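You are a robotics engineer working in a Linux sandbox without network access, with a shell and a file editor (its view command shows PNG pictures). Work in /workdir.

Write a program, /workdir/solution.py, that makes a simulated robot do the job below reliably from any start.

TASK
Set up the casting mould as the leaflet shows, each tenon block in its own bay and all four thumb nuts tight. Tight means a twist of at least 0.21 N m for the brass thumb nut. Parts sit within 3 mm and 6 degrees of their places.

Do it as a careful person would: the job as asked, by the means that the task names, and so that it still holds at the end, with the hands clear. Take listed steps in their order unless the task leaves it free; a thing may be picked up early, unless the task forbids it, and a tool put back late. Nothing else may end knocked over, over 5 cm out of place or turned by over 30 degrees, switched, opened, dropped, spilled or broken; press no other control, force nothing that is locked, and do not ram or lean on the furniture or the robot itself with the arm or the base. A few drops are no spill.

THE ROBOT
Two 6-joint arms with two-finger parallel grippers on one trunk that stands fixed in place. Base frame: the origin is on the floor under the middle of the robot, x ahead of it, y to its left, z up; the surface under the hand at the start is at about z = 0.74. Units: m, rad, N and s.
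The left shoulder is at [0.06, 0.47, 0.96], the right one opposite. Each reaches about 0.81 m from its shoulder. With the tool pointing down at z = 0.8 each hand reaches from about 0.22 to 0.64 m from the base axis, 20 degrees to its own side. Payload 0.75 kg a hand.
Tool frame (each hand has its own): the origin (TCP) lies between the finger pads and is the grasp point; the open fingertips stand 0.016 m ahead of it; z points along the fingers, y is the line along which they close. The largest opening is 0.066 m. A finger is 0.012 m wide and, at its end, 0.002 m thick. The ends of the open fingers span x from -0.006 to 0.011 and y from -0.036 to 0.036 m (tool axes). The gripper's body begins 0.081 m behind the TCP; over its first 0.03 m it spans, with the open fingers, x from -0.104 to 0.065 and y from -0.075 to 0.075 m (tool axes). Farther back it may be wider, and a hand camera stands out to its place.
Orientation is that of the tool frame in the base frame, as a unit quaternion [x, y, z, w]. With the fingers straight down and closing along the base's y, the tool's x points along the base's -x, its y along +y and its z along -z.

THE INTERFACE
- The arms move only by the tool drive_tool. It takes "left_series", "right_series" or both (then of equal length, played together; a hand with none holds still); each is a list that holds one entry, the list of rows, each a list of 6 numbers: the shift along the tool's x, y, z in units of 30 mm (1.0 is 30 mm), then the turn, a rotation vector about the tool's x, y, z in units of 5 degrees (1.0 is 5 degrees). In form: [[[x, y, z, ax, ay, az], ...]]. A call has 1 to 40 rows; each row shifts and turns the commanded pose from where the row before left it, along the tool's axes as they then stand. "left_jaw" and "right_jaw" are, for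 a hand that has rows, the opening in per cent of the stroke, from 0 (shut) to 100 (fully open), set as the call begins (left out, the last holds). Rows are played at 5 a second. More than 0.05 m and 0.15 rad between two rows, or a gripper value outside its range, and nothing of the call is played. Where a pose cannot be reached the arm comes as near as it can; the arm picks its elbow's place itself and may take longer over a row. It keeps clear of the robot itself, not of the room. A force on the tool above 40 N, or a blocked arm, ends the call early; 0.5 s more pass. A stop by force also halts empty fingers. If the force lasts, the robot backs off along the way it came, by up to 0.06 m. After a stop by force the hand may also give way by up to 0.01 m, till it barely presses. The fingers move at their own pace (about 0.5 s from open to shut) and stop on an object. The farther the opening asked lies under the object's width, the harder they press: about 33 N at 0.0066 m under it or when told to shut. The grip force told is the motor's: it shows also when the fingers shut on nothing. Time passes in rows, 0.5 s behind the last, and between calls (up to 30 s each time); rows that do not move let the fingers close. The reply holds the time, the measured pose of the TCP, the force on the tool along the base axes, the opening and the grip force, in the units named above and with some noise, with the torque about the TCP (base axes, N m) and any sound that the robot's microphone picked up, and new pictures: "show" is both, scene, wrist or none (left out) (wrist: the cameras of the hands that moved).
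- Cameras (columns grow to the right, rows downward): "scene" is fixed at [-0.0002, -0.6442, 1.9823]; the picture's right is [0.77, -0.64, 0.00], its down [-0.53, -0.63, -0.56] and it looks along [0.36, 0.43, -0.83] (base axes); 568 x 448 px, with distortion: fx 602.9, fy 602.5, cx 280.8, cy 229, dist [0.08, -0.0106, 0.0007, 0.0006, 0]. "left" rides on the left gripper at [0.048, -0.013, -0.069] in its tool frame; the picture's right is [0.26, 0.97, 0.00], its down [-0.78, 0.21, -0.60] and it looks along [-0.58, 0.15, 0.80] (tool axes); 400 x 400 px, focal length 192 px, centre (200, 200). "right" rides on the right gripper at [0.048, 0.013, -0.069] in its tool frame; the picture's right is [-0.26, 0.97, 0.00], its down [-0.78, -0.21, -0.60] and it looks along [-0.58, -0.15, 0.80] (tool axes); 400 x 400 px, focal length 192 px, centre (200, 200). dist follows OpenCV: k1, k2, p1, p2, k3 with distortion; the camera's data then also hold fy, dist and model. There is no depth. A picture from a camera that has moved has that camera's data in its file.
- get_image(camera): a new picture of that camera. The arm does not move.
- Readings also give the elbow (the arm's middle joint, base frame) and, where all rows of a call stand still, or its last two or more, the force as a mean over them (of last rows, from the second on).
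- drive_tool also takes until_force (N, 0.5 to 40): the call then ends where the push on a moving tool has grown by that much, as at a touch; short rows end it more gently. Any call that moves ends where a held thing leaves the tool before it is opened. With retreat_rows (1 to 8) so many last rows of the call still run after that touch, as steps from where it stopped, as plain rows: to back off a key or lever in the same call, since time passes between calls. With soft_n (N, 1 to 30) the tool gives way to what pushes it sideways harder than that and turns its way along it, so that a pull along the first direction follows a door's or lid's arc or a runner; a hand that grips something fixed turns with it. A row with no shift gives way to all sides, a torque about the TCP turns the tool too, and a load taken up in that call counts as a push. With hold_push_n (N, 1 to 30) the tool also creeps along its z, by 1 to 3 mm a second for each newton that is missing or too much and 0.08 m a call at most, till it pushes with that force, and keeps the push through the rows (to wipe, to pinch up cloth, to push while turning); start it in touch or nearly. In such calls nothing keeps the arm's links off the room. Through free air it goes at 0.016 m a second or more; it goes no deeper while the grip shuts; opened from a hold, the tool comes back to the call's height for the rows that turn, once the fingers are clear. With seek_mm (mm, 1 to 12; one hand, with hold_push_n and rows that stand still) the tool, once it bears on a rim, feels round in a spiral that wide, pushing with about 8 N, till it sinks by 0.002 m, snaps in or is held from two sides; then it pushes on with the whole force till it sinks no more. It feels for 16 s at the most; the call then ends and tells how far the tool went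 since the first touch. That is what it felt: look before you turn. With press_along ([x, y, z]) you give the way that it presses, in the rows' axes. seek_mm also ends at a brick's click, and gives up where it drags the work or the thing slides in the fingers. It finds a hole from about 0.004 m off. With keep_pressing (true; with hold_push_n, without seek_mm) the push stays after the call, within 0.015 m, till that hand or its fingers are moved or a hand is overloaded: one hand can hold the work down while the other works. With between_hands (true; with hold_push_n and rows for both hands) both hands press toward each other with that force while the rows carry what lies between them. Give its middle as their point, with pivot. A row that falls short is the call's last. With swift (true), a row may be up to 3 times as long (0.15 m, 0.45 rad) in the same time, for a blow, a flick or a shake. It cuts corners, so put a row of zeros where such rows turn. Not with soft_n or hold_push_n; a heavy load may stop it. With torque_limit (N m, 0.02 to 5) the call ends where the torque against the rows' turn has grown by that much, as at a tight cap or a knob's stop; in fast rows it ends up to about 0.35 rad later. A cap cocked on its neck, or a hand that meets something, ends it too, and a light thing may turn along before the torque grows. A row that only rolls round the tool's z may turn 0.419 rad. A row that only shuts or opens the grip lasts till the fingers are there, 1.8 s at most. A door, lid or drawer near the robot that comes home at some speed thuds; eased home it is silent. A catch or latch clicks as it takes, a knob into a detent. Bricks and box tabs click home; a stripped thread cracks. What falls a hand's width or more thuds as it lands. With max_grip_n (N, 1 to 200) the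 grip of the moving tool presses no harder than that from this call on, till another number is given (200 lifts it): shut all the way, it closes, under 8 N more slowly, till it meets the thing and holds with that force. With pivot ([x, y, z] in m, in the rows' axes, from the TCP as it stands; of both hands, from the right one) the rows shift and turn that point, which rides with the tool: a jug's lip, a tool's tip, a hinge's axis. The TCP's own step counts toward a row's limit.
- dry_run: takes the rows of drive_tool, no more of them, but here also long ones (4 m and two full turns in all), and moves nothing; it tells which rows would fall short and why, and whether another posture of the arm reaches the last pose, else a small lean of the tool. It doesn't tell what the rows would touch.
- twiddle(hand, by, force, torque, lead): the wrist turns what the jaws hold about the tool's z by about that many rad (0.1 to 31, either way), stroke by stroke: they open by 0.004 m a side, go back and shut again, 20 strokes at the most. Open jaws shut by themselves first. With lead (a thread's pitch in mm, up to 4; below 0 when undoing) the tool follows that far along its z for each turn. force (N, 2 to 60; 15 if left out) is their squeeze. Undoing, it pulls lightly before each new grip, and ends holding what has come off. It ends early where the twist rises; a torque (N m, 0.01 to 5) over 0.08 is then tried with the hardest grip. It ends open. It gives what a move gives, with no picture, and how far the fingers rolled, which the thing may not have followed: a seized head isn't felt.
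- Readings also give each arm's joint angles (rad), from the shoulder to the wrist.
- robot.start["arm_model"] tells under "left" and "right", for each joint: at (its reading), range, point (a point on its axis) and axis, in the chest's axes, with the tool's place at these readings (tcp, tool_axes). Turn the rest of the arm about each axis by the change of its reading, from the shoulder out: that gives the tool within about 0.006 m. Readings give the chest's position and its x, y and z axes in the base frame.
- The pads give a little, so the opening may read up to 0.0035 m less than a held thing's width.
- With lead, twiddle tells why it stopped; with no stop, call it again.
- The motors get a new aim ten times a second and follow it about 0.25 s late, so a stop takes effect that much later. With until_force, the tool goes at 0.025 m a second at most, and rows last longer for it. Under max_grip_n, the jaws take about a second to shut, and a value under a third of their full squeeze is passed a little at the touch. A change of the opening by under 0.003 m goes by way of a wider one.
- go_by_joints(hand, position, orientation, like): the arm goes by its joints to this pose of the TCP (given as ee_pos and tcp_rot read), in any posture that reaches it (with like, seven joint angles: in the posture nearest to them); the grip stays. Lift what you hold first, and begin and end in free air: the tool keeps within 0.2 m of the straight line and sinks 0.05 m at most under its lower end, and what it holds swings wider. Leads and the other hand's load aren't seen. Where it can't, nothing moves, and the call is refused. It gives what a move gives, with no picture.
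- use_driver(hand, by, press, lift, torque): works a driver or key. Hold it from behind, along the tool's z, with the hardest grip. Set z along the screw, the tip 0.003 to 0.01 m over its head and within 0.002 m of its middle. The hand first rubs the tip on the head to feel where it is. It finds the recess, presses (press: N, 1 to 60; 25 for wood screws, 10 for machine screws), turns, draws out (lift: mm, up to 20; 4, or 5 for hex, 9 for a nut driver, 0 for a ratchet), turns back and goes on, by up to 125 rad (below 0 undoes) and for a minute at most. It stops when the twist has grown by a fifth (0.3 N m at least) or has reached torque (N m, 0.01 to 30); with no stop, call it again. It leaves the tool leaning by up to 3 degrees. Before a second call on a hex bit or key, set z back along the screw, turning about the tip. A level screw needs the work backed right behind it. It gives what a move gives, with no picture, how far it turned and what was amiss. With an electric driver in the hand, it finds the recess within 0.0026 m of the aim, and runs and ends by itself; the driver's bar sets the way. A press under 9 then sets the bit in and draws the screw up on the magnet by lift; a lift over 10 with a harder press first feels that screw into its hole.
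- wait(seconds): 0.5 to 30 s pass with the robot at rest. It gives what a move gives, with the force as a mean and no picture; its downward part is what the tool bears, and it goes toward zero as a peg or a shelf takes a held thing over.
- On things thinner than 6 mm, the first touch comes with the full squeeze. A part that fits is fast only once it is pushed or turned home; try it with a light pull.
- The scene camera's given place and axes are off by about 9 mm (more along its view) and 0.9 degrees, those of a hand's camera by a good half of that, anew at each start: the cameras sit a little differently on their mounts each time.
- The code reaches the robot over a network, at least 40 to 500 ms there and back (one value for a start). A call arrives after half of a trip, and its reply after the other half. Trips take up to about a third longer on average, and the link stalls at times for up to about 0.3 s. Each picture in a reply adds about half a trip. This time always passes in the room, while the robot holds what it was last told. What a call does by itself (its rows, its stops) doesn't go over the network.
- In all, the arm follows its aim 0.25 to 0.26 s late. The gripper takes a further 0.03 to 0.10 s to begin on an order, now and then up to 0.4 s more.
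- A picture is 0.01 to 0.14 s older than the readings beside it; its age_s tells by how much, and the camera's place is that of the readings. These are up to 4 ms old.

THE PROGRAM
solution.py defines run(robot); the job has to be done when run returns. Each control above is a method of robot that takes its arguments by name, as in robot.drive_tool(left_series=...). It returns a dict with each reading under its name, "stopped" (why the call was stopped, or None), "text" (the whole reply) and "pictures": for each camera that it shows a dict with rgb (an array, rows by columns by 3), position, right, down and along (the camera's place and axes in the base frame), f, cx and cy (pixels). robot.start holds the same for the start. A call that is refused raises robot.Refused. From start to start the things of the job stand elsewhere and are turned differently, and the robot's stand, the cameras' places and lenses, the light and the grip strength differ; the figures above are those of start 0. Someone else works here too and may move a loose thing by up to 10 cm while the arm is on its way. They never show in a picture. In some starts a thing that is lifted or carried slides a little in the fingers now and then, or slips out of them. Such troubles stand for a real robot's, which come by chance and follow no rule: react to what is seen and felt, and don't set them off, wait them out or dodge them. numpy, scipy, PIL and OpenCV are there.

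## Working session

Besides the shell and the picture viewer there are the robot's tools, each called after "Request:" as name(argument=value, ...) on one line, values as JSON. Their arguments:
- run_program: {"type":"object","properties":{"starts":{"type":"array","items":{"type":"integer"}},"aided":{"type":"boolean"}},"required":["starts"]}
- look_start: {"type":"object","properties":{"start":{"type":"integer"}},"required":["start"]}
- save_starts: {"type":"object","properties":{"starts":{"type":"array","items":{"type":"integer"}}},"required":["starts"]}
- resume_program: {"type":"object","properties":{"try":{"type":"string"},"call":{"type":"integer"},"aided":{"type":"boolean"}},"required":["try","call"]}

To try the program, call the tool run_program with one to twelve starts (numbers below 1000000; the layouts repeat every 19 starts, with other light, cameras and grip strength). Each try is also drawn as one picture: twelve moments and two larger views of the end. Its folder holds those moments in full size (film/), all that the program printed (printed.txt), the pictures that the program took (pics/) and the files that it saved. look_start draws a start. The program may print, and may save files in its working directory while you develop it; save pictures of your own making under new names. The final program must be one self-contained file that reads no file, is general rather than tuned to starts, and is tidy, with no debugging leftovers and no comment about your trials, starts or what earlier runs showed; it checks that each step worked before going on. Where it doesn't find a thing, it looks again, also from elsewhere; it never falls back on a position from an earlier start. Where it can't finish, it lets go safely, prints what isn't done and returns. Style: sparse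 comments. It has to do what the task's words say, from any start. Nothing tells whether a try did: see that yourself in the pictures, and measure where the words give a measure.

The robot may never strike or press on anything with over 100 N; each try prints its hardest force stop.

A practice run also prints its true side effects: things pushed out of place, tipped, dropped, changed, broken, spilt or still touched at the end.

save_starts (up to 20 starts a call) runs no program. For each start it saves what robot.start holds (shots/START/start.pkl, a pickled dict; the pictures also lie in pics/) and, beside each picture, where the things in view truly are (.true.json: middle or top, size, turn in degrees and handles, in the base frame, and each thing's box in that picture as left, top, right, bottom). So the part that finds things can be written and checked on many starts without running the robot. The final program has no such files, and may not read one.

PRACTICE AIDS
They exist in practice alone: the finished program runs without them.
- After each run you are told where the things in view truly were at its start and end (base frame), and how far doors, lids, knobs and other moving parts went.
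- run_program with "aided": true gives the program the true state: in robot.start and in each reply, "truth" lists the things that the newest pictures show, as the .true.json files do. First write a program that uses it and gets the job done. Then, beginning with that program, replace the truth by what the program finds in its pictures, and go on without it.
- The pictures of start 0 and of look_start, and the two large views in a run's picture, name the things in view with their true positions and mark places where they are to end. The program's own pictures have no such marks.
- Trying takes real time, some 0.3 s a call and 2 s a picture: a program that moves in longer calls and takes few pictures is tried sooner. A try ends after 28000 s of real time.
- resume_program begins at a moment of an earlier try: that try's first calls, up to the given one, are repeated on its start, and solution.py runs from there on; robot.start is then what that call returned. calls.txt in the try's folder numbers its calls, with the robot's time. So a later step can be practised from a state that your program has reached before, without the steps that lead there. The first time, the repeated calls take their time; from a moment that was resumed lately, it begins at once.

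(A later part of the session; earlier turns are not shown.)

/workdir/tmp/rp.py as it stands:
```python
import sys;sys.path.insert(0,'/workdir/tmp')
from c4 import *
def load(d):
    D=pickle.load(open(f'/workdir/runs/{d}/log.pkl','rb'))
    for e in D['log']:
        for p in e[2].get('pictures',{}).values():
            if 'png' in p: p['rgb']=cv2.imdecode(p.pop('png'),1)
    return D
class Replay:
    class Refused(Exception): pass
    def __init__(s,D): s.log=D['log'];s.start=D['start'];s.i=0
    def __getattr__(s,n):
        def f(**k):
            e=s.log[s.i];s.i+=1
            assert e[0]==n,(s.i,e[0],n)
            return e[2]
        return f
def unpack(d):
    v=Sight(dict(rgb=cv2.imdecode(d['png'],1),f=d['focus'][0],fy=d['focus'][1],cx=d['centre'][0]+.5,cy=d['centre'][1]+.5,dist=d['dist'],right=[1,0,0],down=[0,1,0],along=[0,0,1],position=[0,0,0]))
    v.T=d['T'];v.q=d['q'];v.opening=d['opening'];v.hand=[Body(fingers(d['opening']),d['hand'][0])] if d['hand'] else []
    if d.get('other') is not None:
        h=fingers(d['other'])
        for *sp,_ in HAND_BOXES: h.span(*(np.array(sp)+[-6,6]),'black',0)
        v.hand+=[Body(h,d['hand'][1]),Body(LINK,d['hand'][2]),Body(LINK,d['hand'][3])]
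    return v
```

```bash
cd /workdir; cat tmp/tr.sh tmp/sn.py tmp/lk.py tmp/lk3.py; tmp/tr.sh 042_start1900 325 520 170 | head -70
```

```text
#!/bin/bash
# tr.sh run from to
awk -v a=$2 -v b=$3 '$1+0>=a && $1+0<=b' /workdir/runs/$1/trace.txt | sed 's/, /,/g; s/ t[0-9]* / /; s/\.0,/,/g; s/\.0\]/]/g' | cut -c1-${4:-190}
import sys;sys.path.insert(0,'/workdir/tmp')
from rp import *
def restore_job(run,call=None):
    S=pickle.load(open(f'/workdir/runs/{run}/snaps.pkl','rb'));S=pickle.loads(S[call or max(S)])
    class R: Refused=KeyError;start={**S['start'],'pictures':S['cams']}
    job=Job(R);PLATE.T[:]=S.get('plate',np.eye(4));LEAFLET.T,ROOM.T=S['leaflet'],S['room']
    def up(d):
        p=Part(KINDS[d['kind']],d['T']);p.__dict__.update({k:v for k,v in d.items() if k!='kind'});return p
    job.world.parts=P=[up(d) for d in S['parts']]
    for s,(d,k) in zip(job.seats,S['seats']):
        if k is not None: s.place=d['place'];s.part=P[k];P[k].seat=s
    for a,d in zip(job.arms,S['arms']): a.__dict__.update(d);a.held=d['held'] and up(d['held'])
    return job
import sys;sys.path.insert(0,'/workdir/tmp')
from rp import *
def looks(d): return pickle.load(open(f'/workdir/runs/{d}/log.pkl','rb'))['looks']
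def restore(L):
    v=unpack(L['view']);LEAFLET.T=L['leaflet'];PLATE.T[:]=L.get('plate',np.eye(4));parts=[Part(KINDS[k],T) for k,T,s in L['parts']]
    held=Part(KINDS[L['held'][0]],L['held'][1]) if L['held'] else None
    return v,parts,held
def pic(L,scale=1.6,over=True,crop=None):
    v,parts,held=restore(L);B=parts+([held] if held else [])
    return draw(v,(B+LANDMARKS) if over else [Body(Shape().box((0,0,-900),(1,1,1),'none'))],FURNITURE+B+v.hand,scale,crop=crop)
if __name__=='__main__':
    Ls=looks(sys.argv[1]);ims=[]
    for a in sys.argv[2:]:
        im=pic(Ls[int(a.rstrip('r'))],over=not a.endswith('r'));cv2.putText(im,a,(5,20),0,.7,(0,255,255),2);ims.append(im)
    while len(ims)%3 and len(ims)>3: ims.append(0*ims[0])
    cv2.imwrite('/workdir/tmp/o.png',np.vstack([np.hstack(ims[i:i+3]) for i in range(0,len(ims),3)]))
from lk import *
ims=[]
for a in sys.argv[1:]:
    run,n=a.split(':');im=pic(looks(run)[int(n.rstrip('r'))],1.3,over=not n.endswith('r'));cv2.putText(im,a[-9:],(5,20),0,.7,(0,255,255),2);ims.append(im)
while len(ims)%3 and len(ims)>3: ims.append(0*ims[0])
cv2.imwrite('/workdir/tmp/o.png',np.vstack([np.hstack(ims[i:i+3]) for i in range(0,len(ims),3)]))
326  look#78 cam [0.5] dr [0] pl [0.8,-0.6,0.2]
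326 SNAP bay wall at (-69,0) mm on the plate
326 plan bay wall [32,214,5] tilt90 left c16.6 lean9 [1,3,-0] stop
328  look#79 cam [0.71] dr [0.1] pl [0.8,-0.6,0.2]
328  confirm True fit0.73 [-4.2,-18.2,8.4][-0.4,2.4,-0.1]
328 plan bay wall [28,196,13] tilt88 left c16.6 lean5 [0,4,0] stop
331  look#80 cam [0.49] dr [0.1] pl [0.5,-0,0.3]
331  confirm True fit0.74 [-0.1,-1.3,0.6][0.5,-1,-0.1]
333  land [0.7]
338  look#81 cam [0.5] dr [0.2] pl [0.8,0.2,0.2] held[0.68,0.77,0.77][0.77,0.87,0.87] [0.3,-0.3,2.8][0.1,0.4,0.2] at [25.4,193.3,56] w40.9
338  taken [-0,-0.3,0.8][0.1,0.3,0.1]
338 HAND OVER left
340 TROUBLE the left arm stopped in row 8 (left hand): the held thing left the tool; the com
340 recover
344  look#82 cam [0.51] dr [0.1] pl [0.5,-0.4,0.4]
347  look#83 cam [0.49] dr [0.2] pl [0.7,-0.6,0.2]
347 search bay wall
349  look#84 cam [0.29] dr [0] pl [0.7,-0.6,0.2]
351  look#85 cam [0.42] dr [0.3] pl [1,-1.4,0.2]
351  searched [([-127,154,-9],90,0.64)]
351 SNAP bay wall at (-69,0) mm on the plate
351 TROUBLE no bay wall is found within reach
351 recover
354  look#86 cam [0.48] dr [0.1] pl [0.6,-0.2,0.4]
357  look#87 cam [0.51] dr [0.2] pl [0.7,-0.5,0.2]
357 SNAP bay wall at (-69,0) mm on the plate
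357 TROUBLE no bay wall is found within reach
357 recover
361  look#88 cam [0.53] dr [0.2] pl [0.5,-0.3,0.4]
364  look#89 cam [0.49] dr [0.2] pl [0.8,-0.6,0.2]
364 SNAP bay wall at (-69,0) mm on the plate
364 TROUBLE no bay wall is found within reach
364 recover
367  look#90 cam [0.51] dr [0.2] pl [0.5,-0.3,0.4]
370  look#91 cam [0.49] dr [0.2] pl [0.7,-0.7,0.2]
370 SNAP bay wall at (-69,0) mm on the plate
370 TROUBLE no bay wall is found within reach
370 recover
374  look#92 cam [0.53] dr [0.2] pl [0.5,-0.4,0.4]
377  look#93 cam [0.49] dr [0] pl [0.8,-0.6,0.2]
377 SNAP bay wall at (-69,0) mm on the plate
377 TROUBLE no bay wall is found within reach
377 recover
380  look#94 cam [0.51] dr [0.1] pl [0.5,-0.3,0.4]
383  look#95 cam [0.49] dr [0.1] pl [0.7,-0.6,0.2]
383 SNAP bay wall at (-69,0) mm on the plate
383 TROUBLE no bay wall is found within reach
383 recover
387  look#96 cam [0.51] dr [0.2] pl [0.6,-0.4,0.4]
390  look#97 cam [0.5] dr [0.1] pl [0.7,-0.5,0.2]
390 SNAP bay wall at (-69,0) mm on the plate
390 TROUBLE no bay wall is found within reach
390 recover
393  look#98 cam [0.52] dr [0.2] pl [0.6,-0.4,0.4]
396  look#99 cam [0.5] dr [0.1] pl [0.8,-0.4,0.2]
396 SNAP bay wall at (-69,0) mm on the plate
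396 TROUBLE no bay wall is found within reach
396 recover
399  look#100 cam [0.51] dr [0.1] pl [0.5,-0.2,0.3]
403  look#101 cam [0.48] dr [0.1] pl [0.8,-0.6,0.2]
403 SNAP bay wall at (-69,0) mm on the plate
403 TROUBLE no bay wall is found within reach
403 recover
406  look#102 cam [0.52] dr [0.2] pl [0.5,-0.3,0.4]
409  look#103 cam [0.5] dr [0.2] pl [0.7,-0.6,0.2]
409 SNAP bay wall at (-69,0) mm on the plate
409 TROUBLE no bay wall is found within reach
409 recover
412  look#104 cam [0.52] dr [0.1] pl [0.5,-0.4,0.4]
416  look#105 cam [0.5] dr [0.1] pl [0.7,-0.6,0.2]
```

View /workdir/runs/042_start1900/film.png

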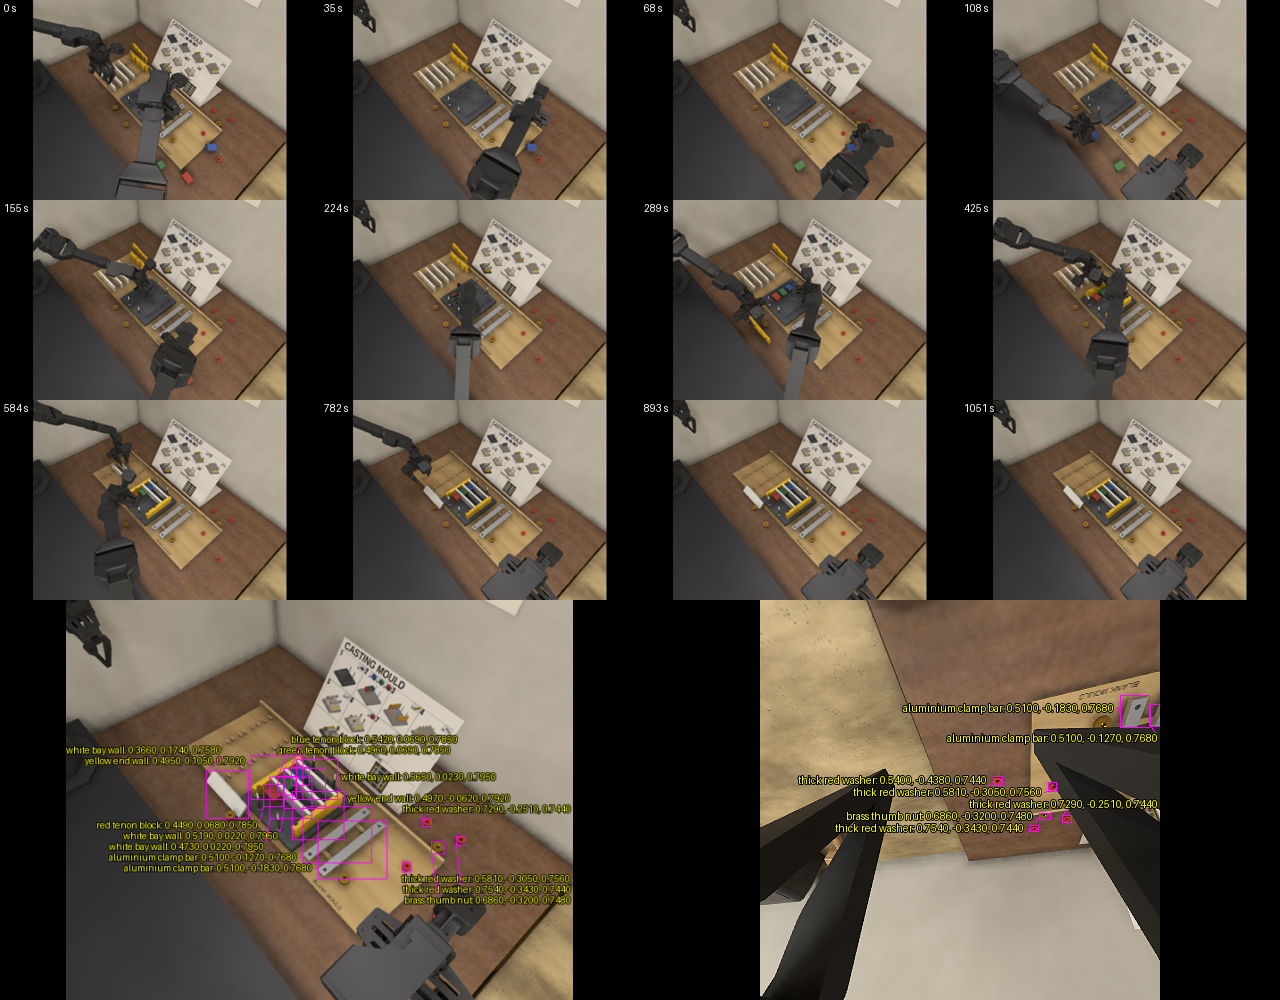

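```bash
cd /workdir/tmp; export OPENBLAS_NUM_THREADS=1; cat rp.py; cat z_log.py | head -150; python3 lk3.py 042_start1900:84 042_start1900:85 042_start1900:86 042_start1900:87 042_start1900:82 042_start1900:83
```

```text
import sys;sys.path.insert(0,'/workdir/tmp')
from c4 import *
def load(d):
    D=pickle.load(open(f'/workdir/runs/{d}/log.pkl','rb'))
    for e in D['log']:
        for p in e[2].get('pictures',{}).values():
            if 'png' in p: p['rgb']=cv2.imdecode(p.pop('png'),1)
    return D
class Replay:
    class Refused(Exception): pass
    def __init__(s,D): s.log=D['log'];s.start=D['start'];s.i=0
    def __getattr__(s,n):
        def f(**k):
            e=s.log[s.i];s.i+=1
            assert e[0]==n,(s.i,e[0],n)
            return e[2]
        return f
def unpack(d):
    v=Sight(dict(rgb=cv2.imdecode(d['png'],1),f=d['focus'][0],fy=d['focus'][1],cx=d['centre'][0]+.5,cy=d['centre'][1]+.5,dist=d['dist'],right=[1,0,0],down=[0,1,0],along=[0,0,1],position=[0,0,0]))
    v.T=d['T'];v.q=d['q'];v.opening=d['opening'];v.hand=[Body(fingers(d['opening']),d['hand'][0])] if d['hand'] else []
    if d.get('other') is not None:
        h=fingers(d['other'])
        for *sp,_ in HAND_BOXES: h.span(*(np.array(sp)+[-6,6]),'black',0)
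        v.hand+=[Body(h,d['hand'][1]),Body(LINK,d['hand'][2]),Body(LINK,d['hand'][3])]
    return v

import pickle, time as _t, traceback, functools
np.set_printoptions(suppress=True,linewidth=200,precision=2)
def tilt_of(T): return np.arccos(np.clip(T[2,2],-1,1))
def wrap(a,period=2*np.pi): return (a+period/2)%period-period/2
class Tap:
    """dev only: logs every call"""
    def __init__(s,r): s.r=r;s.start=r.start;s.Refused=r.Refused;s.log=[];s.tag='';s.time=0
    def __getattr__(s,n):
        def f(**k):
            if s.time>G.get('cap',9e9): raise TimeoutError('cap')
            o=getattr(s.r,n)(**k);s.time=o.get('time') or s.time
            c=dict(o)
            if o.get('pictures'): c['pictures']={m:{a:b for a,b in p.items() if a!='rgb'} for m,p in o['pictures'].items()}
            s.log.append((n,k,c,s.tag,[(a.aim.copy(),a.errors.copy()) for a in s.__dict__.get('arms',[])]));return o
        return f
    def save(s,**extra): pickle.dump(dict(log=s.log,start=s.start,**extra),open('log.pkl','wb'))
def pack(v): return dict(png=cv2.imencode('.png',v.rgb.astype(np.uint8))[1],T=v.T,focus=v.focus,centre=v.centre,dist=v.dist,q=getattr(v,'q',None),opening=getattr(v,'opening',None),hand=[h.T for h in v.hand],other=getattr(v,'other',None))
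TR=[];LOOKS=[];G={}
def note(*a): TR.append('%d t%.0f '%(len(G['R'].log),G['R'].time)+' '.join(str(x) for x in a))
def mm(x,n=1): return (np.asarray(x)*1e3).round(n).tolist()
def gp(A,B): g=gap(A,B);return '%s%s'%(mm(g[:3]),(g[3:]/DEG).round(1).tolist())
def hook(cls,name,before=None,after=None):
    f=getattr(cls,name)
    def g(s,*a,**k):
        if before: before(s,*a,**k)
        r=f(s,*a,**k)
        if after: after(s,r,*a,**k)
        return r
    setattr(cls,name,g)
def _look(job,V,*arms,**kw):
    arm=arms[0];h=arm.held;n=len(LOOKS)
    for v,a in zip(V,arms):
        v.other=job.other(a).opening;H=[b.held for b in job.arms if b.held]
        LOOKS.append(dict(call=len(G['R'].log),view=pack(v),arm=a.name,leaflet=LEAFLET.T,plate=PLATE.T.copy(),parts=[(KINDS.index(p.kind),p.T,p.seat is not None) for p in job.world.parts],held=(KINDS.index(H[0].kind),H[0].T) if H else None,tool=a.tool(),grip=a.grip))
    dr=[norm(a.tool()[:3,3]-(inv(a.drift)@a.tool())[:3,3]) for a in arms]
    note(' look#%d'%n,'cam',np.round(G['cam'][-len(arms):],2).tolist(),'dr',mm(dr),'pl',mm(PLATE.T[:2,3])+[round(float(yaw_of(PLATE.T)/DEG),1)],*(('held'+G['J'],gp(G.get('grip',arm.grip),arm.grip),'at',mm(h.T[:3,3]),'w%.1f'%arm.opening) if h else ()))
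hook(Job,'look',lambda j,a,*b,**kw:G.update(grip=a.grip),_look)
hook(Arm,'place_view',after=lambda s,r,*a:G.setdefault('cam',[]).append(r[1]))
hook(Arm,'miss',after=lambda s,r,*a:G.setdefault('m',[]).append(float(round(r*1e3,1))))
hook(Arm,'land',lambda s,*a,**k:G.update(m=[]),lambda s,r,*a,**k:note(' land',G['m']))
hook(Job,'peck',after=lambda s,r,arm,seat,mouth,k:note('  peck',k%4,gp(mouth,arm.tool()@arm.grip)))
hook(Job,'slide_in',lambda s,arm,seat,*a:note('  sunk',mm(s.sunk(arm,seat))),lambda s,r,arm,seat,*a:r and note('  in',mm(s.sunk(arm,seat))))
hook(Job,'hang_in',lambda s,arm,seat,*a:note('  sunk',mm(s.sunk(arm,seat))),lambda s,r,arm,seat,g,mouth,*a:note('  in' if r else '  out',mm(s.sunk(arm,seat)),'y',mm(gap(mouth,arm.tool()@arm.grip)[1]),'sway',mm(s.sway[arm])))
hook(Job,'hand_over',lambda s,g,seat:note('HAND OVER',g.name),lambda s,r,g,seat:note(' handed',r,mm(apply(inv(s.other(g).grip),PINCH)),'w%.1f'%s.other(g).opening))
hook(Job,'follow_slots',after=lambda s,r,seat,v:note('  slots',mm(seat.T[:2,3]),'%.2f'%(yaw_of(seat.T)/DEG-90),[gp(e.T,e.part.T) for e in s.steps[1]]))
hook(Job,'check_seat',after=lambda s,r,seat,*a:(seat.part and (G.get('insp') or seat.kind is END_WALL and any(b.part for b in s.steps[2]))) or note(' SEATED' if seat.part else ' NOT SEATED',seat,G.pop('J',''),'' if seat.part else gp(seat.T,seat.kind.nearest(a[0].T,seat.T))+' fit%.2f'%a[0].fit))
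hook(Job,'search',lambda s,k,*a:note('search',k.name),lambda s,r,k,*a:note(' searched',[(mm(p.T[:3,3],0),round(tilt_of(p.T)/DEG),round(p.fit,2)) for p in s.world.loose(k)]))
hook(World,'judge',after=lambda s,r,p,v,f,T:G.update(J='%s%s'%(np.round(f,2).tolist(),r.round(2).tolist())))
hook(Job,'recover',lambda s:note('recover'))
hook(Job,'watch',after=lambda s,r,arm,sights,*p:note(' watch',len(r),mm(r[-1].camera(r[-1].q)[0][:3,3],0)))
hook(Job,'fill',lambda s,seat:snap(s,str(seat)))
def _choose(j,r,seat):
    p,part=r;note('plan',part.kind.name,mm(part.T[:3,3],0),'tilt%.0f'%(tilt_of(part.T)/DEG),p.arm.name,'c%.1f'%p.cost,'lean%.0f'%np.degrees(np.arccos(min(1,-p.tool[2,2]))),mm(apply(inv(part.T)@p.tool,PINCH),0),'direct' if p.direct else 'stop' if p.shove is None else 'SHOVE%s o%d'%(mm(p.shove,0),p.opening))
hook(Job,'choose',after=_choose)
hook(World,'confirm',lambda s,p,v:G.update(T=p.T),lambda s,r,p,v:note(' confirm',r,'fit%.2f'%p.fit,gp(G['T'],p.kind.nearest(p.T,G['T']))))
hook(Job,'take',after=lambda s,r,plan,part:note(' taken',gp(inv(plan.tool)@G['pT'],plan.arm.grip)),before=lambda s,plan,part:G.update(pT=part.T))
hook(Job,'insert',lambda s,arm,seat:note('insert',seat))
hook(Job,'put_down',lambda s,*a:note('put down'))
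_T0=Trouble.__init__
def _tr(s,*a): _T0(s,*a);note('TROUBLE',*[str(x).replace('stopped: stopped','stopped').replace('the force on the tool passed its limit at','FORCE')[:80] for x in a])
Trouble.__init__=_tr
SNAPS={};RESUME=None
def pk(p): return dict(kind=KINDS.index(p.kind),**{k:v for k,v in p.__dict__.items() if k not in('kind','shape','views','seat')})
def snap(job,name=''):
    seats=[s for st in job.steps for s in st];P=job.world.parts
    SNAPS[len(G['R'].log)]=pickle.dumps(dict(name=name,plate=PLATE.T.copy(),leaflet=LEAFLET.T,room=ROOM.T,parts=[pk(p) for p in P],seats=[({k:v for k,v in s.__dict__.items() if k not in('kind','part')},P.index(s.part) if s.part in P else None) for s in seats],
        arms=[{**{k:v for k,v in a.__dict__.items() if k not in('robot','held','reply','other','view')},'held':a.held and pk(a.held)} for a in job.arms],start={k:v for k,v in G['R'].start.items() if k!='pictures'},cams={n:{**p,'rgb':np.zeros((2,2,3),np.uint8)} for n,p in G['R'].start['pictures'].items()}))
    note('SNAP',name)
def up(d):
    p=Part(KINDS[d['kind']],d['T']);p.__dict__.update({k:v for k,v in d.items() if k!='kind'});return p
def unsnap(job,S):
    PLATE.T[:]=S.get('plate',np.eye(4));LEAFLET.T,ROOM.T=S['leaflet'],S['room'];job.world.parts=P=[up(d) for d in S['parts']]
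    for s,(d,k) in zip([s for st in job.steps for s in st],S['seats']):
        s.__dict__.update({a:b for a,b in d.items() if a not in('entry',) and (k is not None or s.kind is not NUT)})
        if k is not None: s.part=P[k];P[k].seat=s
    for a,d in zip(job.arms,S['arms']): a.__dict__.update(d);a.held=d['held'] and up(d['held']);a.unanchored=np.inf
def session(robot,body):
    R=Tap(robot);G['R']=R
    if RESUME:
        S=pickle.loads(RESUME);R.start={**S['start'],'pictures':S['cams']}
    job=Job(R);R.arms=job.arms;t=_t.process_time()
    if RESUME: unsnap(job,S)
    import builtins;globals()['print']=lambda *a,**k:None if k else note('PRINT',*a)
    try: body(job)
    except Exception as e: note(traceback.format_exc()[-900:]);builtins.print('EXC',repr(e))
    builtins.print('seated',sum(s.part is not None for st in job.steps for s in st),'stages',[s.stage for s in job.steps[-1]],'troubles',sum('TROUBLE' in l for l in TR),'cpu %.0f'%(_t.process_time()-t))
    R.save(looks=LOOKS,views=[pack(v) for v in G.get('V',[])]);open('trace.txt','w').write('\n'.join(TR)+'\n');pickle.dump(SNAPS,open('snaps.pkl','wb'))
hook(Job,'survey',after=lambda j,V:(G.update(V=V),note('survey',[len(a.fixes) for a in j.arms],[len(j.world.loose(k)) for k in KINDS])))

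def _tw(a,r):
    x=a.reply;n=a.name;G['tw']='tw%.2f Mz%.2f F%s w%.1f g%.0f'%(r,x[n+'_torque'][2],np.round(x[n+'_wrist_force']).astype(int).tolist(),a.opening,x[n+'_grip_force']);G['tp']=apply(a.tool(),PINCH)
    G['tw']+=' '.join(l for l in x['text'].split('\n') if not l.startswith(('left','right','time','chest')))
hook(Arm,'twist',after=_tw)
def _turn(j,r,st,att,jaw,**k):
    spot=st.seat.T[:3,3]+4*MM*UP;note('  turn',len(att)-1,jaw,G['tw'],'end',mm(G['tp']-spot),'back',mm(apply(st.arm.tool(),PINCH)-spot))
hook(Job,'sweep',after=_turn)
hook(Job,'straddle',after=lambda j,r,st,a:note('  straddled veer',mm(st.veer),'idle %.2f'%st.idle))
hook(Job,'gauge',after=lambda j,r,a,s:note('  gap',mm(r,2),mm(s.part.T[:2,3]-s.T[:2,3])))
hook(Stroke,'__init__',after=lambda s,r,*a:note('NUT',s.arm.name[0].upper(),'/%.0f'%np.degrees(np.arccos(min(1,-s.long[0][2,2]))),'arc%.0f'%((len(s.long)-1)*7.5)))
hook(Job,'run_down',lambda s,seat:snap(s,'run '+str(seat)))
hook(Job,'tighten',lambda s,seat:snap(s,'tighten '+str(seat)),lambda s,r,seat:note('NUT twist %.2f'%seat.twist,[x.stage for x in s.steps[-1]]))
hook(Job,'inspect',lambda s:G.update(insp=1),lambda s,r:G.update(insp=0))
hook(World,'check_slots',after=lambda s,r,w,v:r and note('  FLIPPED',mm(w.T[:3,3],0),'yaw%.0f'%(yaw_of(w.T)/DEG),'tilt%.0f'%(tilt_of(w.T)/DEG),len(v)))
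```

View /workdir/tmp/o.png

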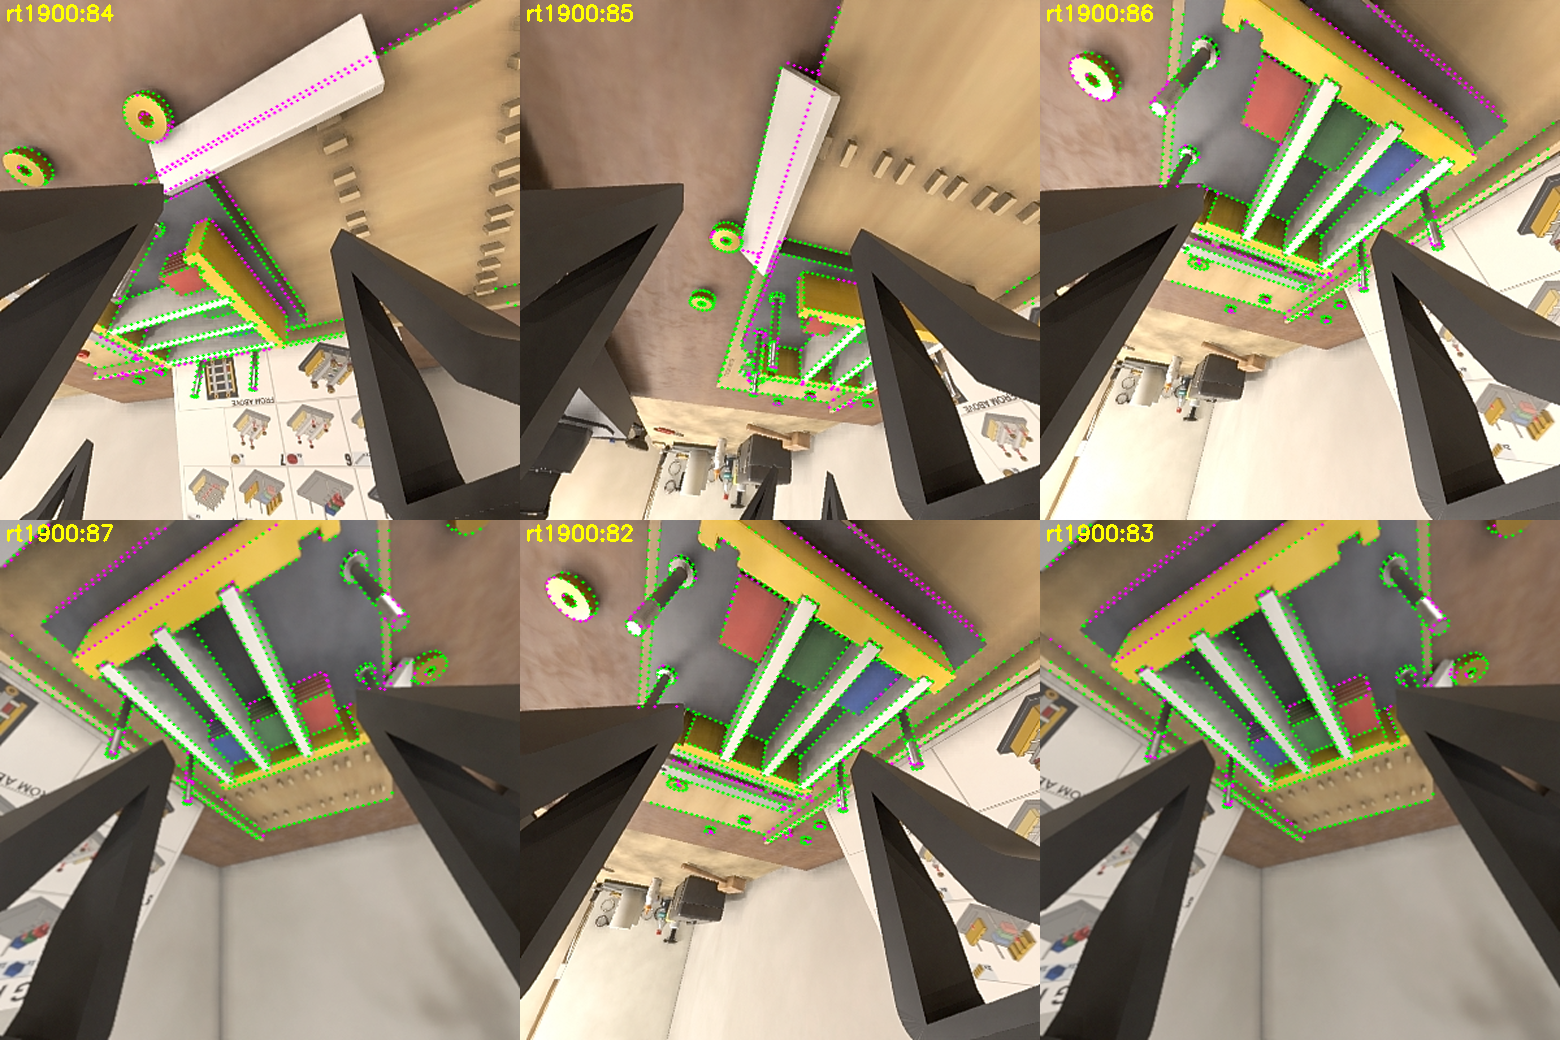

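```bash
cd /workdir; ls -la runs/04[012]*/log.pkl runs/03[68]*/log.pkl 2>/dev/null | awk '{print $5,$9}'; cat src/d_parts.py | sed -n 1,222p; cat tmp/tru.py tmp/c4.py | head -60
```

```text
11727799 runs/040_start1901/log.pkl
11696415 runs/040_start1902/log.pkl
4717706 runs/040_start1906/log.pkl
13156919 runs/040_start1907/log.pkl
27368312 runs/041_start1901/log.pkl
28060586 runs/041_start1902/log.pkl
18110882 runs/041_start1907/log.pkl
30388343 runs/042_start1900/log.pkl
# ---------------------------------------------------------------- the mould and its parts
# The working frame has its origin on the tray under the middle of the base plate as it first lies, with its axes.

TABLE_Z, TRAY_HEIGHT = -12 * MM, 0.752
PLATE_TOP, RECESS_FLOOR, WALL_TOP, STUD_TOP = 22, 17, 64, 100
# Heights of a nut's middle where it rests on the start of the thread, and where it bears on its washer.
NUT_START, NUT_DOWN = 100.3, 92.6
STUDS = [(x, y) for x in (96, -96) for y in (42, -42)]
SLOTS = (69, 23, -23, -69)
RACK_Y, BAY_RACK, END_RACK, BAR_RACK = 255, (-98, -53, -8, 37), (86, 133), (-149, -205)
LEAFLET_LEAN = rot_y(30 * DEG)


def furniture():
    plate = Shape().span((-112, 112), (-108, 108), (0, PLATE_TOP), 'plate')
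    for y in (-83, 83):
        plate.recess((0, y), PLATE_TOP, (167.2, 17.2))
    for x in (-46, 0, 46):
        plate.recess((x, 47), PLATE_TOP, (34, 47))
    studs = [Shape().cylinder(xy, (PLATE_TOP, PLATE_TOP + 4), 15.5, 'steel', 0.4)
             .cylinder(xy, (PLATE_TOP, 76), 7.4, 'shank', 1, (0, 1))
             .cylinder(xy, (76, STUD_TOP - 0.5), 7.4, 'steel', 1, (0, 1)) for xy in STUDS]
    tray = Shape().span((-125, 165.3), (-380, 380), (-12, 0), 'tray')
    tray.span((156.7, 165.3), (-380, 380), (0, 20.2), 'tray')
    clips, rails = Shape(), Shape()
    for x, thickness in [(x, 10) for x in BAY_RACK] + [(x, 16) for x in END_RACK]:
        for side, along in itertools.product((-1, 1), (-55, 55)):
            clips.box((x + side * (thickness / 2 + 3.5), RACK_Y + along, 5), (5, 16, 10), 'tray', 0)
    for x in (-45, 75):
        rails.span((x - 6, x + 6), (-222, -132), (0, 10), 'tray', 0)
    leaflet = Shape().box(LEAFLET_LEAN @ [1, 0, 149], (2, 421, 298), 'paper', 1, LEAFLET_LEAN)
    leaflet.box(LEAFLET_LEAN @ [22, 0, 160], (40, 410, 240), 'paper', 0, LEAFLET_LEAN)
    leaflet.span((5, 190), (-210, 210), (-5, -1), 'paper', 0)
    table = Shape().span((-420, 400), (-740, 600), (-60, -12), 'table', 0)
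    shared_pose = np.eye(4)
    return ([Body(shape) for shape in (table, tray, leaflet, clips, rails)]
            + [Body(shape, shared_pose) for shape in [plate] + studs])


FURNITURE = furniture()
TABLE, TRAY, LEAFLET, CLIPS, _, PLATE, *STUD_BODIES = FURNITURE
LEAFLET.T = pose((0.2, 0, -7 * MM))
LANDMARKS = [TRAY, PLATE] + STUD_BODIES


class Kind:
    """A sort of part. Its x is the long side and its z points up in the mould; sizes are in mm.

    `turns` leave it looking the same, `rests` are the other ways in which it can lie, and a round part has a
    `profile` of radius and height, from the top down."""

    def __init__(self, name, count, hue, size, shape, turns, rests, profile=None):
        self.name, self.count, self.hue, self.shape, self.is_round = name, count, hue, shape, profile is not None
        self.half = np.array(size) * MM / 2
        self.quarter = np.sort(self.half)[1:].prod()
        self.turns, self.rests = [pose(R=R) for R in turns], [np.eye(3)] + rests
        if self.is_round:
            profile = np.array(profile) * MM
            self.skin, self.normals, self.areas = self.round_skin(profile)
            self.rim = np.array([(r * np.cos(a), r * np.sin(a), z)
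                                 for a in np.arange(0, 360, 15) * DEG for r, z in profile])
        else:
            self.skin, self.normals, self.areas = self.box_skin()
            self.rim = self.half * np.vstack([np.linspace(CORNERS[i], CORNERS[j], 3 + 20 * (i ^ j == 4))
                                              for i, j in BOX_EDGES])

    def box_skin(self):
        counts = np.round(self.half / (3 * MM)).astype(int).clip(3, 14)
        ticks = [(np.arange(n) + 0.5) / n * 2 - 1 for n in counts]
        rows = []
        for axis, side in itertools.product(range(3), (-1, 1)):
            grid = list(itertools.product(*[[side] if k == axis else ticks[k] for k in range(3)]))
            area = 4 * self.half.prod() / self.half[axis] / len(grid)
            rows += [(self.half * g, side * np.eye(3)[axis], area) for g in grid]
        return [np.array(column) for column in zip(*rows)]

    @staticmethod
    def round_skin(profile):
        line, rows = np.vstack([(0, profile[0, 1]), profile, (0, profile[-1, 1])]), []
        for start, step in zip(line, np.diff(line, axis=0)):
            for share, a in itertools.product((0.3, 0.8) if step[0] > 0 else (0.22, 0.72), np.arange(16) * np.pi / 8):
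                (r, z), out, (dr, dz) = start + share * step, np.array([np.cos(a), np.sin(a), 0]), unit(step)
                rows.append((r * out + z * UP, dr * UP - dz * out, np.pi * r * norm(step) / 16))
        return [np.array(column) for column in zip(*rows)]

    def upright(self, T):
        """The equivalent pose whose z points most nearly up."""
        return max((T @ turn for turn in self.turns), key=lambda U: U[2, 2] + 1e-6 * np.trace(U[:3, :3].T @ T[:3, :3]))

    def nearest(self, T, to):
        """The equivalent pose that is turned least from another."""
        axes = slice(2 if self.is_round else 0, 3)
        T = max((T @ turn for turn in self.turns), key=lambda U: (U[:3, axes] * to[:3, axes]).sum())
        if self.is_round:
            between = T[:3, :3].T @ to[:3, :3]
            T = T @ pose(R=rot_z(np.arctan2(between[1, 0] - between[0, 1], between[0, 0] + between[1, 1])))
        return T

    def depth(self, R):
        """How far the part reaches below its middle."""
        return -(R[..., 2, :] @ self.rim.T).min(-1)


def kinds():
    flips, side = [np.eye(3), rot_x(np.pi), rot_y(np.pi), rot_z(np.pi)], rot_x(np.pi / 2)
    blocks = [Kind(f'{colour} tenon block', 1, colour, (45, 32, 32),
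                   Shape(3.4).box((0, 0, 0), (43.8, 30.8, 30.8), colour), flips, [rot_y(np.pi / 2)])
              for colour in ('red', 'green', 'blue')]
    end = Shape().span((-83, 83), (-8, 1.6), (-23, 23), 'yellow')
    cuts = [83] + [x + side * 5.5 for x in SLOTS for side in (1, -1)] + [-83]
    for ends in zip(cuts[::2], cuts[1::2]):
        end.span(ends, (1.6, 8), (-23, 23), 'yellow')
    bar = Shape().box((0, 0, 0), (220, 24, 12), 'alu').hole((96, 0), (-6, 6), 8.8).hole((-96, 0), (-6, 6), 8.8)
    washer = Shape().cylinder((0, 0), (-4.5, 4.5), 22, 'red').hole((0, 0), (-4.5, 4.5), 9)
    nut = Shape().cylinder((0, 0), (-2, 8), 30, 'brass').cylinder((0, 0), (-8, -2), 15, 'brass')
    nut.hole((0, 0), (-8, 8), 8.5)
    return blocks + [
        Kind('end wall', 2, 'gold', (166, 16, 46), end, flips[::2], [side, side.T]),
        Kind('bay wall', 4, 'pale', (161, 10, 42), Shape().box((0, 0, 0), (161, 10, 42), 'white'), flips, [side]),
        Kind('clamp bar', 2, 'pale', (220, 24, 12), bar, flips, [side]),
        Kind('washer', 4, 'red', (22, 22, 9), washer, flips[:2], [side], [(11, 4.5), (11, -4.5)]),
        Kind('thumb nut', 4, 'gold', (30, 30, 16), nut, flips[:1], [side, flips[1], rot_x(39 * DEG)],
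             [(15, 8), (15, -2), (7.5, -8)])]


KINDS = kinds()
*BLOCKS, END_WALL, BAY_WALL, BAR, WASHER, NUT = KINDS


class Part(Body):
    def __init__(self, kind, T):
        super().__init__(kind.shape, T)
        self.kind, self.views, self.fit, self.racked, self.seat, self.misses = kind, [], 0.0, False, None, 0


def placed(x, y, z, yaw=0):
    return pose(np.array([x, y, z]) * MM, rot_z(yaw * DEG))


class Seat:
    """A part's place in the mould. `entry` is how far above it the part first meets its hole, slot or stud."""

    def __init__(self, kind, place, entry):
        self.kind, self.home, self.entry, self.part = kind, place, entry * MM, None
        self.clear()

    def clear(self):
        """`stage` counts what was done to a nut: run down, and tightened."""
        if self.part:
            self.part.seat = None
        self.place, self.part, self.stage = self.home.copy(), None, 0

    @property
    def T(self):
        return PLATE.T @ self.place

    def __str__(self):
        return '{} at ({:.0f}, {:.0f}) mm on the plate'.format(self.kind.name, *self.home[:2, 3] / MM)


def leaflet_steps():
    sunk = PLATE_TOP - RECESS_FLOOR
    return [
        [Seat(kind, placed(x, 47, RECESS_FLOOR + 16, 90), sunk) for kind, x in zip(BLOCKS[::-1], (46, 0, -46))],
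        [Seat(END_WALL, placed(0, y, RECESS_FLOOR + 23, yaw), sunk) for y, yaw in ((-83, 0), (83, 180))],
        [Seat(BAY_WALL, placed(x, 0, PLATE_TOP + 21, 90), RECESS_FLOOR + 46 - PLATE_TOP) for x in SLOTS],
        [Seat(BAR, placed(0, y, WALL_TOP + 6), STUD_TOP - WALL_TOP) for y in (42, -42)],
        [Seat(WASHER, placed(x, y, WALL_TOP + 16.5), STUD_TOP - WALL_TOP - 12) for x, y in STUDS],
        [Seat(NUT, placed(x, y, NUT_START), STUD_TOP + 8 - NUT_START) for x, y in STUDS]]


RACKED = ([(BAY_WALL, placed(x, RACK_Y, 21, 90)) for x in BAY_RACK]
          + [(END_WALL, placed(x, RACK_Y, 23, 90)) for x in END_RACK]
          + [(BAR, placed(15, y, 16)) for y in BAR_RACK])


# The hand behind its fingers: rail, camera, camera housing and wrist, each with its spans in x, y, z and a pitch (mm).
HAND_BOXES = (((-20, 25), (-76, 76), (-111, -81), 11), ((25, 66), (-24, 24), (-91, -69), 7),
              ((-106, -20), (-30, 30), (-150, -94), 17), ((-55, 36), (-36, 36), (-240, -111), 24))
HAND_BULK = Shape()
for *spans, _ in HAND_BOXES:
    HAND_BULK.span(*spans, 'black', 0)
LINK = Shape().span((-50, 50), (-50, 50), (-40, 340), 'black', 0)


def finger_sections(opening):
    """Cross-sections of the finger on the +y side, from its tip back: z, half width, inner y, outer y (mm)."""
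    shut = np.array([(16, 4.8, 0, 2), (-26, 16, 2, 21), (-48, 28, 4, 26), (-81, 22, 6, 26)])
    return shut + [0, 0, opening / 2, opening / 2]


def hand_points(opening):
    """Points all over the hand, in the tool frame, for an opening in mm."""
    sections, points = finger_sections(opening), []
    for z in np.r_[16:-10:-2.5, -10:-82:-6]:
        half, inner, outer = (np.interp(-z, -sections[:, 0], column) for column in sections.T[1:])
        across = np.linspace(-half - np.interp(-z, (-8, 6), (0, 3.5)), half, 5)
        ring = [(x, y) for x in across for y in (inner, outer)] + [(x, (inner + outer) / 2) for x in across[::4]]
        points += [(2.5 + x, side * y, z) for x, y in ring for side in (-1, 1)]
    for x, y, z, pitch in HAND_BOXES:
        ticks = [np.linspace(*ends, int((ends[1] - ends[0]) / pitch) + 2) for ends in (x, y, z)]
        points += [p for p in itertools.product(*ticks) if p[0] in x or p[1] in y or p[2] in z]
    return np.array(points) * MM


def fingers(opening):
    """The fingers as they hide things from the hand's camera."""
    shape, sections = Shape(), finger_sections(opening)
    for side, k in itertools.product((-1, 1), range(3)):
        shape.hull([(2.5 + x, side * y, z) for z, half, inner, outer in sections[k:k + 2]
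                    for x in (-half, half) for y in (inner - 0.3, outer)], 'black')
    return shape


def hand_shape(opening):
    """The whole hand, with some room to spare round its bulk."""
    shape = fingers(opening)
    for *spans, _ in HAND_BOXES:
        shape.span(*(np.array(spans) + [-6, 6]), 'black', 0)
    return shape


import pickle,sys
L=pickle.load(open(f'/workdir/runs/{sys.argv[1]}/log.pkl','rb'))['log'];last=None
for i in range(int(sys.argv[2]),int(sys.argv[3])):
    n,k,c=L[i][:3]
    T=[(t['centre'],t['yaw'],t['tilt']) for t in c.get('truth',[]) if sys.argv[4] in t['name']]
    x=[l for l in c['text'].split('\n') if not l.startswith(('left','right','time','chest'))] if n!='get_image' else []
    if T!=last or x: print(i+1,n[:5],T,x)
    last=T
import sys;sys.path.insert(0,'/workdir/tmp')
from c1 import *
COUNT=dict(zip(KINDS,(1,1,1,2,4,2,4,4)))
def report(W,k):
    T=truth(k);out=[];used=[]
    for t in T:
        c=[p for p in W.parts if p.kind is t.kind and p not in used]
        p=min(c,key=lambda p:norm(p.T[:3,3]-t.T[:3,3]),default=None);nm=t.kind.name[:5]
        if p is None or norm(p.T[:3,3]-t.T[:3,3])>.03: out.append('MISS '+nm+str((t.T[:2,3]*1e3).round()));continue
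        used.append(p);e=norm(p.T[:3,3]-t.T[:3,3])*1e3;ti=tilt_of(p.T)/DEG;ya=0 if t.kind.is_round else wrap(yaw_of(p.T)-yaw_of(t.T),np.pi*(1+(t.kind is END_WALL)))/DEG
        if e>3 or abs(ti-t.tilt)>5 or abs(ya)>4: out.append('%s e%.0f t%.0f/%d y%.0f'%(nm,e,ti,t.tilt,ya))
    out+=['nut t%.0f'%(tilt_of(p.T)/DEG) for p in W.loose(NUT) if p not in used and tilt_of(p.T)>.1]
    for kind in KINDS:
        n=len(W.loose(kind))
        if n!=COUNT[kind]: out.append('#%s=%d'%(kind.name[:5],n)+(str([(p.T[:2,3]*1e3).round() for p in W.loose(kind) if p not in used]) if n>COUNT[kind] else ''))
    return out
if __name__=='__main__':
  ims=[]
  for k in map(int,sys.argv[1:]):
    V=startviews([k]);t=time.time();W=World();W.find_leaflet(V);W.check_racks(V);n=len(W.parts);t1=time.time()
    for v in V: W.absorb(v)
    print(k,n,'%.1f %.1f'%(t1-t,time.time()-t1),report(W,k))
    ims+=[draw(v,W.parts+[LEAFLET],W.scene()+v.hand,1.3)[:520,-520:] for v in V]
  cv2.imwrite('tmp/a.png',mont(ims[:9],3))
```

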